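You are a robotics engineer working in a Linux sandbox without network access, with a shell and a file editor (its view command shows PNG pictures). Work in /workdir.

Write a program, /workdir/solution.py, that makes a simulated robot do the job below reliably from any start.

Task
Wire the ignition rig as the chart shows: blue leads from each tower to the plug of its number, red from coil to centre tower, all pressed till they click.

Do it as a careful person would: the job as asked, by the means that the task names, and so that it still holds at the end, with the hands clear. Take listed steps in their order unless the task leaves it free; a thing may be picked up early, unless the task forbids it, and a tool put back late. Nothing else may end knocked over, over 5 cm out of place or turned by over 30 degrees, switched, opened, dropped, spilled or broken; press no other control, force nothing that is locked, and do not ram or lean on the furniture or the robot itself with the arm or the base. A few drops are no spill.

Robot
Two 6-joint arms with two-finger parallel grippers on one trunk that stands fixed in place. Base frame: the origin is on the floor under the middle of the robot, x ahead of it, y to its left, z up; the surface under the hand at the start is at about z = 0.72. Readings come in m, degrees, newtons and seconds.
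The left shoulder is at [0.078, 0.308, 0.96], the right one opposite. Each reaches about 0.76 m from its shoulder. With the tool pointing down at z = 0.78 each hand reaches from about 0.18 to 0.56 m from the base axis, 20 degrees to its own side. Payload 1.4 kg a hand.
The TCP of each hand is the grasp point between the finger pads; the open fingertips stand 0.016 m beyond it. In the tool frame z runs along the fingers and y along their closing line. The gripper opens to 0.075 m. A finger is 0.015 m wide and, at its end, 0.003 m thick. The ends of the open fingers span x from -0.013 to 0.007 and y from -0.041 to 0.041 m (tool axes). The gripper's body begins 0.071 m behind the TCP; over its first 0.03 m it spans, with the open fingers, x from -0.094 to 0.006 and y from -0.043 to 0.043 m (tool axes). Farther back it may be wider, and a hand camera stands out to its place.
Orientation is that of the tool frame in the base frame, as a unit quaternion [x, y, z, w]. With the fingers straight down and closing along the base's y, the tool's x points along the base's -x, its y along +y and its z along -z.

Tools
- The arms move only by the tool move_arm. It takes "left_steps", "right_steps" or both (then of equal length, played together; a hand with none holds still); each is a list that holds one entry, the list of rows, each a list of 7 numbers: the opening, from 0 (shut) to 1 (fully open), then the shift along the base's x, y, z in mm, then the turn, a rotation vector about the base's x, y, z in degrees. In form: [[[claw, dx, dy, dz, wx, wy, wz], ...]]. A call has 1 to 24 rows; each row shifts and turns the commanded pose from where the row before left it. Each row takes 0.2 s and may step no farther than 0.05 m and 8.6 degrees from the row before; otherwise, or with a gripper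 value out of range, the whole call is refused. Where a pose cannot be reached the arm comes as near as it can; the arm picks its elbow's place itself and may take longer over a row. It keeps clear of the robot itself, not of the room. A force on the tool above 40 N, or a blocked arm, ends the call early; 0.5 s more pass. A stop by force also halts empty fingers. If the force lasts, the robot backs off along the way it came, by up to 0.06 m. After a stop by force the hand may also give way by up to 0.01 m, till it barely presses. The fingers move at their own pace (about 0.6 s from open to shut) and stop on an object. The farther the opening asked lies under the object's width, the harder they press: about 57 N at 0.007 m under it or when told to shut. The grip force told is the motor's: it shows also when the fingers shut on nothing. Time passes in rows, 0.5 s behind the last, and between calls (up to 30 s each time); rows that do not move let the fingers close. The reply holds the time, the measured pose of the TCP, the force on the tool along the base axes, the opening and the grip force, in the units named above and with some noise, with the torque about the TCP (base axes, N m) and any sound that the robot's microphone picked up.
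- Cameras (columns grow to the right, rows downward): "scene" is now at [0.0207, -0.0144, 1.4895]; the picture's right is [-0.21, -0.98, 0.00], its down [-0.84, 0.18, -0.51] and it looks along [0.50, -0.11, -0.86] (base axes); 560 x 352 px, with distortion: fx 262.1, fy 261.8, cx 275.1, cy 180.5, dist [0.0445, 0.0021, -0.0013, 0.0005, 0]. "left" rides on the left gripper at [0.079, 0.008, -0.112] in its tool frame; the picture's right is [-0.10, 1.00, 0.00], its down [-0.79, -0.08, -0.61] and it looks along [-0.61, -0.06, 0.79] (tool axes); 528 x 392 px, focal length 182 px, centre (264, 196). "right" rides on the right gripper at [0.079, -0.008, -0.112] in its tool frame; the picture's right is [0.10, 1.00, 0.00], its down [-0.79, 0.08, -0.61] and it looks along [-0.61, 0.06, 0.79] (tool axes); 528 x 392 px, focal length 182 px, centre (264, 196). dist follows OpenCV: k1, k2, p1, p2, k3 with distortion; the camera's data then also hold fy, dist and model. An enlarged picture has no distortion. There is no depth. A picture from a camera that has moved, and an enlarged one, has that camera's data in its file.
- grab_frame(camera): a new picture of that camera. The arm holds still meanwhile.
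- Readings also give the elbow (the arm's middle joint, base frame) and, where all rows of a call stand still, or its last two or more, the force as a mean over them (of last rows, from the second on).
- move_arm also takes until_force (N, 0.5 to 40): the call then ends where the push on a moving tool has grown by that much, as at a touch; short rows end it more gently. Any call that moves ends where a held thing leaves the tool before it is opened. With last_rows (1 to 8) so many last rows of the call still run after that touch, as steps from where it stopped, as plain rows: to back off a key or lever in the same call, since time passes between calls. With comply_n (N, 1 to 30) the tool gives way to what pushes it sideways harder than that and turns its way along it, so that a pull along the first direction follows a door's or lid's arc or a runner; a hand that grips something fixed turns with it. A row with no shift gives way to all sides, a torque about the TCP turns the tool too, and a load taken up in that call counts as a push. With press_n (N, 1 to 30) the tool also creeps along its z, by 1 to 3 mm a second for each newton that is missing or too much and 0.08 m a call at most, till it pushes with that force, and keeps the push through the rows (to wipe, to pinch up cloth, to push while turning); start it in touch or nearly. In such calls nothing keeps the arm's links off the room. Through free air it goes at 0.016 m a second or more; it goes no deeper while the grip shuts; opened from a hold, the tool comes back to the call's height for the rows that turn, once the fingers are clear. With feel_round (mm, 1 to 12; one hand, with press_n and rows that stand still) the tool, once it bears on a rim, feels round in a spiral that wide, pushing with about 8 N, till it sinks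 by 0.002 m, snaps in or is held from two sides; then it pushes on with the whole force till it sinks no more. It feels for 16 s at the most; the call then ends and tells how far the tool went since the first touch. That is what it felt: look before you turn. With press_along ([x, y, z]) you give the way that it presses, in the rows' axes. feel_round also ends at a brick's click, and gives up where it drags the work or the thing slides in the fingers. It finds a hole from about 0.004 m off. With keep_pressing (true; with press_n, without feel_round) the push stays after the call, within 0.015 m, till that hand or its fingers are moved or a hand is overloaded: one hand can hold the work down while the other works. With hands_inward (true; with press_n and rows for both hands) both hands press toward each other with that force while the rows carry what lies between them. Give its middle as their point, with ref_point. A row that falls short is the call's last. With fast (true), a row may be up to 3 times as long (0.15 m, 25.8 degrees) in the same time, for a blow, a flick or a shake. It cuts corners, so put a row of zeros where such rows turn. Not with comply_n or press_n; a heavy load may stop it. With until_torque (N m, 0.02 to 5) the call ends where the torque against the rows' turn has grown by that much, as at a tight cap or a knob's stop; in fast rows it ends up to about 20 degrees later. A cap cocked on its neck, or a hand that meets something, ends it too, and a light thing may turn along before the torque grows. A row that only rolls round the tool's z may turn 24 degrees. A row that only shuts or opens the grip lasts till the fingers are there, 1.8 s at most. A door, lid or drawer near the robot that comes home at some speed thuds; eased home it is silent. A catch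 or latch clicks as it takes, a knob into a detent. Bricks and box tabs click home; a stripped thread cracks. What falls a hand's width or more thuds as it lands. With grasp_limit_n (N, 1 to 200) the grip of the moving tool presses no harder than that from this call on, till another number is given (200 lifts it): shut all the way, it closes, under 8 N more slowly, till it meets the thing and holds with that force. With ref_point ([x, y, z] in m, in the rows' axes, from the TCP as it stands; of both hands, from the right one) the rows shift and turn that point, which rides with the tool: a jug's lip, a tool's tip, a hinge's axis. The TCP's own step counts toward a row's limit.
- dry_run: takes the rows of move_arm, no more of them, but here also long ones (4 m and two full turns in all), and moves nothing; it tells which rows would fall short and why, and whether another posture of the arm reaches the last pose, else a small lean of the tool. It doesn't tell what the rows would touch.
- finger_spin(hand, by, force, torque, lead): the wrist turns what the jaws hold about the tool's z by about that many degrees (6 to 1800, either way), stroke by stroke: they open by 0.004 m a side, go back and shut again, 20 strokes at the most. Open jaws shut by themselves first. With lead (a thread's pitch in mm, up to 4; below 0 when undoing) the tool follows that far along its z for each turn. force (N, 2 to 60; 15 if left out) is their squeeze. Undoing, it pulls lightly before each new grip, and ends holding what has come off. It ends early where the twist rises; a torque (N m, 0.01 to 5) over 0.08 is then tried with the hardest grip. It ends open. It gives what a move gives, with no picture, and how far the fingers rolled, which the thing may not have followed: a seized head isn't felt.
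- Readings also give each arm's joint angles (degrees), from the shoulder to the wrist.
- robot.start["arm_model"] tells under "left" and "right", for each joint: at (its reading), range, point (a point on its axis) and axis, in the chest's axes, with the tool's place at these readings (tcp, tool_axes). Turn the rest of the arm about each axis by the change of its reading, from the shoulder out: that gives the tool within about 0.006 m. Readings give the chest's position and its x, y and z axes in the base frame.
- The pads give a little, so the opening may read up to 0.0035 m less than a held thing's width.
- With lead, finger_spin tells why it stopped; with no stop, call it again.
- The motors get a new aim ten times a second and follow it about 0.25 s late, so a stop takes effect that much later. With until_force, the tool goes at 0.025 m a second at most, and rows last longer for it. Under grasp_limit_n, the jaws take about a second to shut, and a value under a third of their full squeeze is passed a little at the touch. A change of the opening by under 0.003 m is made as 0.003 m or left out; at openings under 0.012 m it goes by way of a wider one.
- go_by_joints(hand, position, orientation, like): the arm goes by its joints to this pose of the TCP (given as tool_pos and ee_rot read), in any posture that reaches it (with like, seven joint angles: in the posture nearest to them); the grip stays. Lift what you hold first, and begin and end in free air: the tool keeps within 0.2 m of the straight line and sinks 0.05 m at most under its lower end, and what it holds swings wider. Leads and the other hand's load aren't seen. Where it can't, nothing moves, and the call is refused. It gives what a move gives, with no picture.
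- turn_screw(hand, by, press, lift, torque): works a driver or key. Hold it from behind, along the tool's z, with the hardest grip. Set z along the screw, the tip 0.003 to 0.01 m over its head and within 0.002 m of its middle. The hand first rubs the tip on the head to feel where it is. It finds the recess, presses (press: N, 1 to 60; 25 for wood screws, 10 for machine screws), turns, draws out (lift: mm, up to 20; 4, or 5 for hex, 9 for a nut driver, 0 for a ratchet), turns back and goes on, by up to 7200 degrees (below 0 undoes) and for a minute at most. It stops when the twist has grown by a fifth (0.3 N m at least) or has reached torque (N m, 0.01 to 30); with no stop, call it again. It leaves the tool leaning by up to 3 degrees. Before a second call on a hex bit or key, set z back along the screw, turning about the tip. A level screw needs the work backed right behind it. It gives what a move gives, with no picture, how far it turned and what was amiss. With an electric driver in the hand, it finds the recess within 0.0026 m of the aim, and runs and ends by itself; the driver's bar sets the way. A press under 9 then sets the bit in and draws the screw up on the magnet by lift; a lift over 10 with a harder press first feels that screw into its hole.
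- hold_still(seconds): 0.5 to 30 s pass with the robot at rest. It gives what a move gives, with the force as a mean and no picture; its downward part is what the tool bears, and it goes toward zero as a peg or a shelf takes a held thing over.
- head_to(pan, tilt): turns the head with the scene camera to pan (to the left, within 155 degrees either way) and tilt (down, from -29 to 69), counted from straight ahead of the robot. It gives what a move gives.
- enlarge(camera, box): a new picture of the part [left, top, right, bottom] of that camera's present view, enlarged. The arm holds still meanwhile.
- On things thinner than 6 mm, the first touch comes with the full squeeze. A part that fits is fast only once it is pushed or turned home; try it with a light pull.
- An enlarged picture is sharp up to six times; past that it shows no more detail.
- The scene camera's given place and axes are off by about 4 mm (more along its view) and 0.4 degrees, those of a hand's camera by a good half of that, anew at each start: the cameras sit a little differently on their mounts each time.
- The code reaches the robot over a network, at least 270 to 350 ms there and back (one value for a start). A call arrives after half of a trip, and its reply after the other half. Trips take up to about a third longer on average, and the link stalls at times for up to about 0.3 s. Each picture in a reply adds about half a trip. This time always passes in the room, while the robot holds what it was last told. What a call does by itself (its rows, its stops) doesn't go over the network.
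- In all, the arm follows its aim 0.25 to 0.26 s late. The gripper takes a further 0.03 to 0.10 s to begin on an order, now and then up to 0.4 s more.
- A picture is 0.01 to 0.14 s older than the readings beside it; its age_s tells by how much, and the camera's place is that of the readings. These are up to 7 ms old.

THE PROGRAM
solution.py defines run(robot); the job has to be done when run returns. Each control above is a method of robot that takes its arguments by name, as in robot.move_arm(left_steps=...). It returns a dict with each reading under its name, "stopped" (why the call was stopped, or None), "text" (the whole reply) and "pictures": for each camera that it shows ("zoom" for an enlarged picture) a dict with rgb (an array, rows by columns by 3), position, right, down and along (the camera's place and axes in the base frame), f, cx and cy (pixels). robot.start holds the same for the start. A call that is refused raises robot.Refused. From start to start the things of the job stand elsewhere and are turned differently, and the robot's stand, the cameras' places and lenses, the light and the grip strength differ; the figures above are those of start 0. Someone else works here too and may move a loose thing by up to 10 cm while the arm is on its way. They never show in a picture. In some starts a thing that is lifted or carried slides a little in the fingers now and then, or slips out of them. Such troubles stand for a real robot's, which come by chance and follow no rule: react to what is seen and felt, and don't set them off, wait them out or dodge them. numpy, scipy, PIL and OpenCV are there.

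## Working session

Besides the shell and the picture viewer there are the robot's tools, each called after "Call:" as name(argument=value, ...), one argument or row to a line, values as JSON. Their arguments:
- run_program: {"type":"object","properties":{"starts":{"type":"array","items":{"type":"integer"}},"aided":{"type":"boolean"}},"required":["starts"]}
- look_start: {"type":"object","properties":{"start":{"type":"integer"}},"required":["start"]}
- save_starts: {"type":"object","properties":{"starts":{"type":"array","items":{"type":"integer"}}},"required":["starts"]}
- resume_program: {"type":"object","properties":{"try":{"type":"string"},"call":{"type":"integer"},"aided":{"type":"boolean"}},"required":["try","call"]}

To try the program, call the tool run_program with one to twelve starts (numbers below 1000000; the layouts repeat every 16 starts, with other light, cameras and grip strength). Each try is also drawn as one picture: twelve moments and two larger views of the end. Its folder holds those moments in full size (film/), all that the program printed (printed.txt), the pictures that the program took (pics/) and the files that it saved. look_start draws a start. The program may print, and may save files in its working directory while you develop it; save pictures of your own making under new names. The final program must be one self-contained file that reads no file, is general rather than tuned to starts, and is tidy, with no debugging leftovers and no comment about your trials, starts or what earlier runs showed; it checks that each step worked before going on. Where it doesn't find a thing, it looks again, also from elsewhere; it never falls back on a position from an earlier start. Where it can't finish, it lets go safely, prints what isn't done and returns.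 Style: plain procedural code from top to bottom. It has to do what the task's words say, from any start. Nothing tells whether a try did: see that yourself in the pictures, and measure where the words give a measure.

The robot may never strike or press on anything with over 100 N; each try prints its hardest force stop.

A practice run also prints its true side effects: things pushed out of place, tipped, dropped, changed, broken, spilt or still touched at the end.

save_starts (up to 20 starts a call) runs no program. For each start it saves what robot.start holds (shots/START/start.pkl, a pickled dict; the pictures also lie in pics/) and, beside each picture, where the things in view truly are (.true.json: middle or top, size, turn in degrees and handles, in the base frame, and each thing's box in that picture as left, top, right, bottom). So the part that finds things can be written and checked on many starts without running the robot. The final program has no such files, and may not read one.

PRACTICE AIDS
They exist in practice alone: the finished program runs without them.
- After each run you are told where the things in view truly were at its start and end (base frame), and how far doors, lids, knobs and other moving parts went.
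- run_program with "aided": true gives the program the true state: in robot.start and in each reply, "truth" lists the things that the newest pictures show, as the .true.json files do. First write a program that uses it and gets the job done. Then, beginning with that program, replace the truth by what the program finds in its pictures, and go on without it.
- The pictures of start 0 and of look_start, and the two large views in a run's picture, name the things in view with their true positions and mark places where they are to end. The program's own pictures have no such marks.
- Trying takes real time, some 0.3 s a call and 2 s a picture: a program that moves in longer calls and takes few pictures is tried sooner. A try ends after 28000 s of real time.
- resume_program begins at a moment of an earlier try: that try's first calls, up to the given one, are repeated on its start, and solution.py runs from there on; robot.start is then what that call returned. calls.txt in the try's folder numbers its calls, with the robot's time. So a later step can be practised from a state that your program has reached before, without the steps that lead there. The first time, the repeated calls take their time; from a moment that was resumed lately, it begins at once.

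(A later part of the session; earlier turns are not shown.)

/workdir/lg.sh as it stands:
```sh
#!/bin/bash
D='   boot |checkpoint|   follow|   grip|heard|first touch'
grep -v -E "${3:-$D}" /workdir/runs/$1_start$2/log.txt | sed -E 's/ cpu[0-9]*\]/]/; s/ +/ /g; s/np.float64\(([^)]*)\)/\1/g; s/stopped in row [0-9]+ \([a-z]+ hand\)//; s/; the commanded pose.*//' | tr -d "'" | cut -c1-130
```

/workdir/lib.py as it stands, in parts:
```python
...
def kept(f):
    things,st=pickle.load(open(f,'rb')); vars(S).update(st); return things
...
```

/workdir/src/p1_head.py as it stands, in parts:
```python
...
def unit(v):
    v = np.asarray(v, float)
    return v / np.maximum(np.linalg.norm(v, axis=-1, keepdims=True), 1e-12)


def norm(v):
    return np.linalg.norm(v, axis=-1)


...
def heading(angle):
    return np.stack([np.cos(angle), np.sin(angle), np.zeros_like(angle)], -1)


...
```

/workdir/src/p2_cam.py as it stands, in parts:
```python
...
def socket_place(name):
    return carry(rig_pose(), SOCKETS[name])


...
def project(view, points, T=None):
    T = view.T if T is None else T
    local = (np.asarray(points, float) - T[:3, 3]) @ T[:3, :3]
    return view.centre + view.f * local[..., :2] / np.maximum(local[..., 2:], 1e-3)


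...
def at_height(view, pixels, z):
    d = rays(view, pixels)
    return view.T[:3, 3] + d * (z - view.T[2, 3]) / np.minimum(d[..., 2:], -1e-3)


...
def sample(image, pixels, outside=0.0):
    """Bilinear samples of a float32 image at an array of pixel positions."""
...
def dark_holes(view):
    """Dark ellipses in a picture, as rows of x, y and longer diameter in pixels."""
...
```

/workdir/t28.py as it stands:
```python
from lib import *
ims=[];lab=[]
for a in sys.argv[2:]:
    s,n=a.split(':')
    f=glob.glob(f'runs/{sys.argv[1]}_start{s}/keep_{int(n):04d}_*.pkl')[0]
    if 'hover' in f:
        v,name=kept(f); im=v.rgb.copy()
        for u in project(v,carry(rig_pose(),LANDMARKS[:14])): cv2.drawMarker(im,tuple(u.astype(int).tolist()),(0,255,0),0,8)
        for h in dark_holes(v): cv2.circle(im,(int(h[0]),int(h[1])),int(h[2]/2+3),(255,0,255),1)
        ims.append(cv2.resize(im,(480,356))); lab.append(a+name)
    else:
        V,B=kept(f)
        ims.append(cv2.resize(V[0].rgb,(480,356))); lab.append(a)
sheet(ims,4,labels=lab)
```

```bash
cd /workdir && cat > t31.py <<'EOF'
from lib import *
a=np.linspace(0,2*np.pi,48,endpoint=False); R=np.arange(0.0,0.0121,0.0005)
for f in sorted(glob.glob('runs/020_start[0138]/keep*hover.pkl'))[::3]:
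    v,name=kept(f); H=dark_holes(v); c=socket_place(name); u=project(v,c)
    if not len(H) or norm(H[:,:2]-u).min()>12: print(f[5:26],name,'no hole'); continue
    c=at_height(v,H[norm(H[:,:2]-u).argmin(),:2],c[2])
    P=sample(v.rgb.astype(np.float32),project(v,c+R[:,None,None]*heading(a)))
    print(f[5:26],name,'ang %.0f'%np.degrees(np.arccos(unit(v.T[:3,3]-c)[2])),np.median(P[...,1],1).round().astype(int)[4:])
EOF
python3 t31.py | sed 's/  */ /g'; ./lg.sh 020 3 | grep -E "seat|hover|tip|felt|eased|take|closed" | cut -c1-110 | head -60
```

```text
020_start0/keep_0335_ tower 1 ang 55 [ 21 36 68 83 88 95 69 62 60 61 65 82 96 101 106 112 129 136 138 141 150]
020_start1/keep_0148_ tower 4 ang 29 [ 6 6 6 9 72 93 40 36 36 36 37 37 37 39 34 24 25 26 25 24 25]
020_start1/keep_0182_ plug 4 ang 47 [ 71 71 70 68 87 125 156 159 158 158 157 159 159 157 129 85 89 90 88 93 92]
020_start1/keep_0223_ plug 4 ang 38 [ 30 31 30 26 75 117 156 155 155 155 155 155 156 160 132 109 113 110 109 108 113]
020_start3/keep_0278_ centre tower ang 17 [ 16 16 14 40 102 115 70 47 46 46 46 46 46 47 46 39 40 39 38 38 38]
020_start3/keep_0330_ centre tower no hole
020_start3/keep_0421_ centre tower no hole
020_start8/keep_0214_ tower 4 ang 31 [ 17 17 17 12 101 150 59 59 59 60 60 59 58 60 61 48 45 46 45 46 46]
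020_start8/keep_0267_ tower 4 ang 30 [ 10 13 18 20 98 134 52 51 52 53 53 53 53 55 49 36 41 42 45 45 47]
020_start8/keep_0333_ tower 4 ang 30 [ 13 13 14 7 109 160 61 62 62 63 63 63 63 64 60 47 45 45 44 47 45]
020_start8/keep_0442_ plug 4 ang 42 [ 17 17 17 15 77 123 161 163 163 162 162 161 160 163 140 108 102 103 103 102 108]
[80 203s] take lost
[113 273s] take cost 204.9
[122 306s] take cost inf
[131 335s] take cost 206.1
[140 363s] take cost 0.4 False [30. 10. 3.]
[158 400s] closed 0.0105
[163 408s] take None
[170 418s] take cost 3.6 False [-60. 0. 0.]
[186 452s] closed 0.0266
[195 467s] take cost 3.8 True [ 20. -30. -5.]
[203 490s] take cost inf
[211 513s] take cost inf
[220 540s] take cost 2.4 False [-60. -9. 5.]
[235 568s] closed 0.0109
[236 568s] take None
[236 568s] seat right {left: centre tower, right: coil} {left: 50.0, right: 10.0} cost 4.5 [-57. -6. 4.]
[246 584s] hover coil True [-0.8 -0.7 -1.8]
[253 590s] tip [-0.1 0.1 3. ]
[254 610s] felt [ 0.4 -4.6 -5.6] [ 2.62 -2.21 9.07]
[265 634s] eased [ 1.2 3.2 -18.3] [-7.69 -0.63 8.36]
[268 642s] seat left {left: centre tower, right: coil} {left: 50.0, right: 10.0} cost 3.4 [15. 11. -5.]
[273 645s] hover centre tower True [-0.5 0.4 0.4]
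[278 645s] hover centre tower True [-0.5 0.4 0.6]
[283 645s] hover centre tower True [-0.5 0.5 0.8]
[285 645s] seat failed
[285 645s] seat left {left: centre tower, right: coil} {left: -170.0, right: 10.0} cost 12.2 [-5. 11. -3.]
[296 672s] hover centre tower True [-0.7 -2. 2.8]
[302 678s] tip [0. 0.8 0.8]
[303 696s] felt [ 1.2 0.7 -9.4] [-3.49 0.08 9.56]
[315 720s] eased [ 0.1 1.6 -12.4] [-1.79 -2.26 14.82]
[330 742s] hover centre tower True [-1.3 -1.9 4. ]
[336 748s] tip [-0.5 2.5 3.3]
[337 766s] felt [ 2.4 3.2 -7.4] [-2.48 -0.22 9.37]
[349 791s] eased [ 2. 2.3 -11.3] [-2.33 -2.46 14.68]
[361 810s] hover centre tower True [-1.2 -1.6 2.4]
[367 816s] tip [0.1 4.7 5.4]
[368 834s] felt [ 1.6 -3.1 4.2] [-5.44 2.61 10.31]
[371 838s] seat failed
[371 838s] seat left {left: centre tower, right: coil} {left: 60.0, right: 10.0} cost 16.5 [-1. 14. -4.]
[383 858s] hover centre tower True [-0.7 -0.5 0.6]
[390 864s] tip [-0.7 -0.7 3.9]
[391 883s] felt [-1.7 -3.4 -7.9] [0.66 4.01 9.45]
[403 907s] eased [ -2.8 -2.2 -10.1] [ 3.6 2.44 12.52]
[421 930s] hover centre tower True [ 0.6 -0.9 0.8]
[428 936s] tip [-1.1 -0.5 4.6]
[429 941s] felt [-2.6 -1.2 -7.8] [ 4.56 -0.38 6.56]
[441 967s] eased [ -3.5 -0.6 -12.3] [ 6.81 0.12 14.24]
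[456 987s] hover centre tower True [ 0.5 -1. 0.6]
[463 993s] tip [ 1.7 -2.4 8. ]
[464 1012s] felt [-2.2 -2.7 -9.6] [1.73 4.05 9.27]
[473 1033s] eased [ -4.5 -2.5 -16.7] [ 4.28 4.56 18.39]
```

```bash
cd /workdir && ./lg.sh 020 3 '   boot |checkpoint|   follow|first touch' | awk -F'[][ ]' '($2>=292 && $2<=322)||($2>=428 && $2<=476)' | cut -c1-100; python3 t28.py 020 3:302 3:336 3:390 3:428
```

```text
[296 672s] hover centre tower True [-0.7 -2. 2.8]
[302 678s] tip [0. 0.8 0.8]
[303 696s] felt [ 1.2 0.7 -9.4] [-3.49 0.08 9.56]
[304 698s] push 6 [ 0.1 1. -11.2] [-2.12 -2.56 17.77]
[305 700s] push 10 [ -0.5 0.8 -13. ] [-2.62 0.36 21.52]
[306 702s] push 14 [ -2.5 2.6 -16.1] [-2.34 0.46 26.41]
[307 704s] push 14 [ -3. 2.7 -18.6] [-1.9 0.37 27.09]
[308 706s] push 18 [ -4.7 3.9 -22.7] [-3.22 4.72 29.17]
[309 708s] push 18 [ -5.9 3.4 -23.3] [ 0.22 -2.19 34.2 ]
[310 710s] push 22 [ -7.6 3.2 -24.8] [-0.65 0.79 38.13]
[311 711s] STOP : the force on the tool passed its limit at 42 N (the readings are from after the 
[311 711s] push 22 [ -1.3 0.2 -11.5] [-1.8 2.5 13.3]
[312 714s] push 26 [ -6. 5.1 -25. ] [-2.18 -0.68 34.93]
[313 715s] STOP : the force on the tool passed its limit at 49 N (the readings are from after the 
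[313 715s] push 30 [ -1.2 1.4 -13.3] [-5.8 7.5 12.6]
[314 718s] STOP : the force on the tool passed its limit at 45 N (the readings are from after the
[314 718s] push 34 [ -1.1 1.5 -12.9] [-2.2 2.7 13.5]
[315 720s] eased [ 0.1 1.6 -12.4] [-1.79 -2.26 14.82]
[316 722s] pull 4 1.9 [-1.22 -5.88 11.68] 0.0095
[317 724s] pull 8 3.8 [-8. 11.83 -0.83] 0.0095
[318 726s] pull 12 5.3 [-6.36 2.14 -2.58] 0.0095
[319 728s] pull 16 7.9 [-6.05 0.81 -6.34] 0.0095
[320 730s] pull 20 37.1 [-0.9 -3.98 -3.53] 0.0095
[428 936s] tip [-1.1 -0.5 4.6]
[429 941s] STOP : it sank and bears again, or is held from two sides
[429 941s] felt [-2.6 -1.2 -7.8] [ 4.56 -0.38 6.56]
[430 944s] push 6 [ -2.6 0.8 -10.4] [ 4.08 -1.9 8.67]
[431 946s] push 10 [ -2.8 2.2 -12.4] [ 3.82 -2.33 15.5 ]
[432 948s] push 14 [ -2.6 3.8 -14.5] [ 0.68 -0.43 19.31]
[433 950s] push 14 [ -1.6 4.6 -14.6] [-0.71 0.54 19.57]
[434 952s] push 18 [ -2.5 6.4 -17.3] [ 1.33 -1.93 23.34]
[435 954s] push 18 [ -2.3 7. -18. ] [ 0.33 -2.25 26.23]
[436 956s] push 22 [ -2.4 8.7 -21.3] [-0.75 -3.42 26.91]
[437 958s] push 22 [ -2.9 8.9 -24.4] [ 0.28 -4.08 29.1 ]
[438 960s] push 26 [ -3.4 9.3 -25.9] [ 3.09 -5.67 35.75]
[439 961s] STOP : the force on the tool passed its limit at 42 N (the readings are from after the 
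[439 961s] push 30 [ -1.1 2.3 -13.5] [-6.3 6. 11.7]
[440 965s] STOP : the force on the tool passed its limit at 43 N (the readings are from after the
[440 965s] push 34 [ -2.9 1.3 -13.7] [-6.24 3.9 40.16]
[441 967s] eased [ -3.5 -0.6 -12.3] [ 6.81 0.12 14.24]
[442 969s] pull 4 1.9 [2.78 3.01 7.91] 0.0095
[443 971s] pull 8 3.8 [-5.17 9.66 -1.07] 0.0095
[444 973s] pull 12 5.8 [ 8.66 -1.89 -0.58] 0.0095
[445 975s] pull 16 8.0 [ 5.94 0.35 -7.99] 0.0095
[446 977s] pull 20 48.6 [-2.75 2.53 -1.83] 0.0095
[451 981s] grip left [0.58 0.16] [ 0.3 -1.6 -1.6] [ 1. -4. 1.]
[456 987s] hover centre tower True [ 0.5 -1. 0.6]
[463 993s] tip [ 1.7 -2.4 8. ]
[464 1012s] felt [-2.2 -2.7 -9.6] [1.73 4.05 9.27]
[465 1015s] push 6 [ -2.9 -1.6 -11.5] [ 6.66 5.18 19.31]
[466 1017s] push 10 [ -4.2 0.3 -15.7] [ 3.86 6.17 23.58]
[467 1019s] push 14 [ -5.6 1.9 -22.3] [ 3.98 4.8 27.94]
[468 1021s] push 14 [ -6. 2.3 -24.2] [ 6.18 3.3 34.19]
[469 1022s] STOP : the force on the tool passed its limit at 42 N (the readings are from after the 
[469 1022s] push 18 [ -1.8 -1.1 -13.1] [-2. 6.4 12.3]
[470 1025s] push 18 [ -5.4 3.3 -22.9] [-1.55 4.4 26.07]
[471 1027s] STOP : the force on the tool passed its limit at 40 N (the readings are from after the 
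[471 1027s] push 22 [ -2.1 -1.2 -12.8] [ 6.86 -2.39 38.42]
[472 1030s] {heard: snap}
[472 1030s] push 22 [ -6. 4.3 -27.3] [-0.7 2.48 26.15]
[473 1033s] eased [ -4.5 -2.5 -16.7] [ 4.28 4.56 18.39]
```

View /workdir/v/a.png

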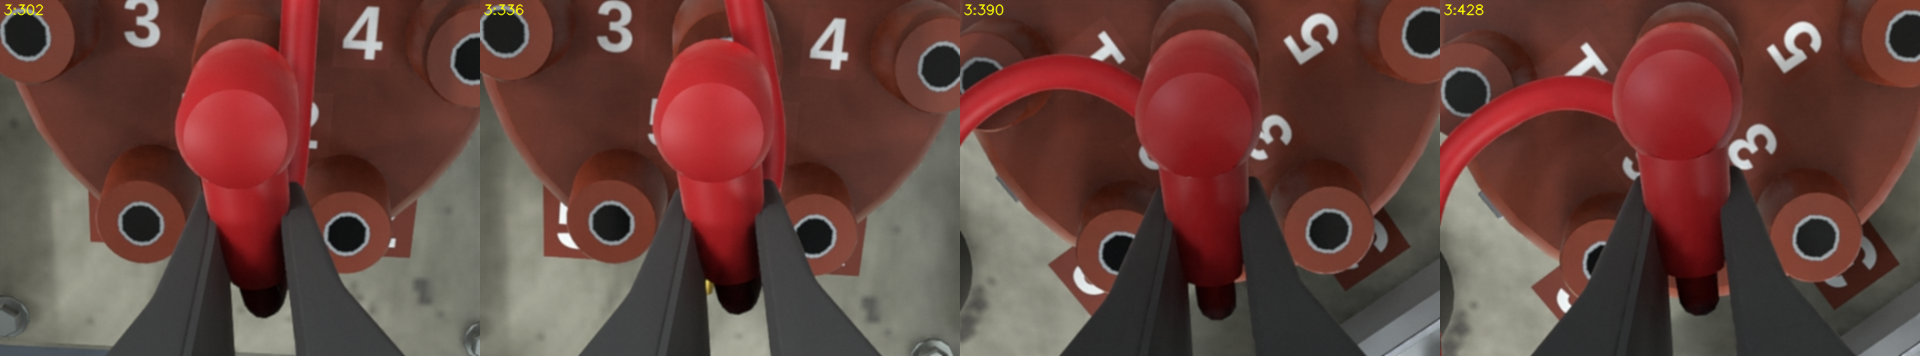

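```bash
cd /workdir && ls && wc -l src/*.py
```

```text
ba0.py
ba1.pkl
ba1.py
ba2.pkl
ba2.py
ba3.py
ba4.py
col0.py
dev.py
lg.sh
lib.py
mk.sh
mont.py
ortho.py
pics
rig0.npy
runs
shots
solution.py
src
start0
t1.py
t10.py
t11.py
t12.py
t13.py
t14.py
t15.py
t16.py
t17.py
t18.py
t19.py
t2.py
t20.py
t21.py
t22.py
t23.py
t24.py
t25.py
t26.py
t27.py
t28.py
t29.py
t3.py
t30.py
t31.py
t4.py
t5.py
t6.pkl
t6.py
t7.py
t8.py
t9.py
tip0.py
v
    80 src/base.py
    42 src/dev_tail.py
    15 src/e1.py
    19 src/e10.py
    33 src/e11.py
    11 src/e12.py
    21 src/e13.py
    31 src/e2.py
    22 src/e3.py
    35 src/e4.py
    33 src/e5.py
    15 src/e6.py
    22 src/e7.py
    51 src/e8.py
    39 src/e9.py
   274 src/p1_head.py
   296 src/p2_cam.py
   224 src/p3_move.py
   168 src/p4_see.py
   215 src/p5_trace.py
   124 src/p6_pick.py
   117 src/p7_plan.py
   301 src/p8_air.py
   187 src/p9_seat.py
   106 src/p9_wire.py
  2481 total
```

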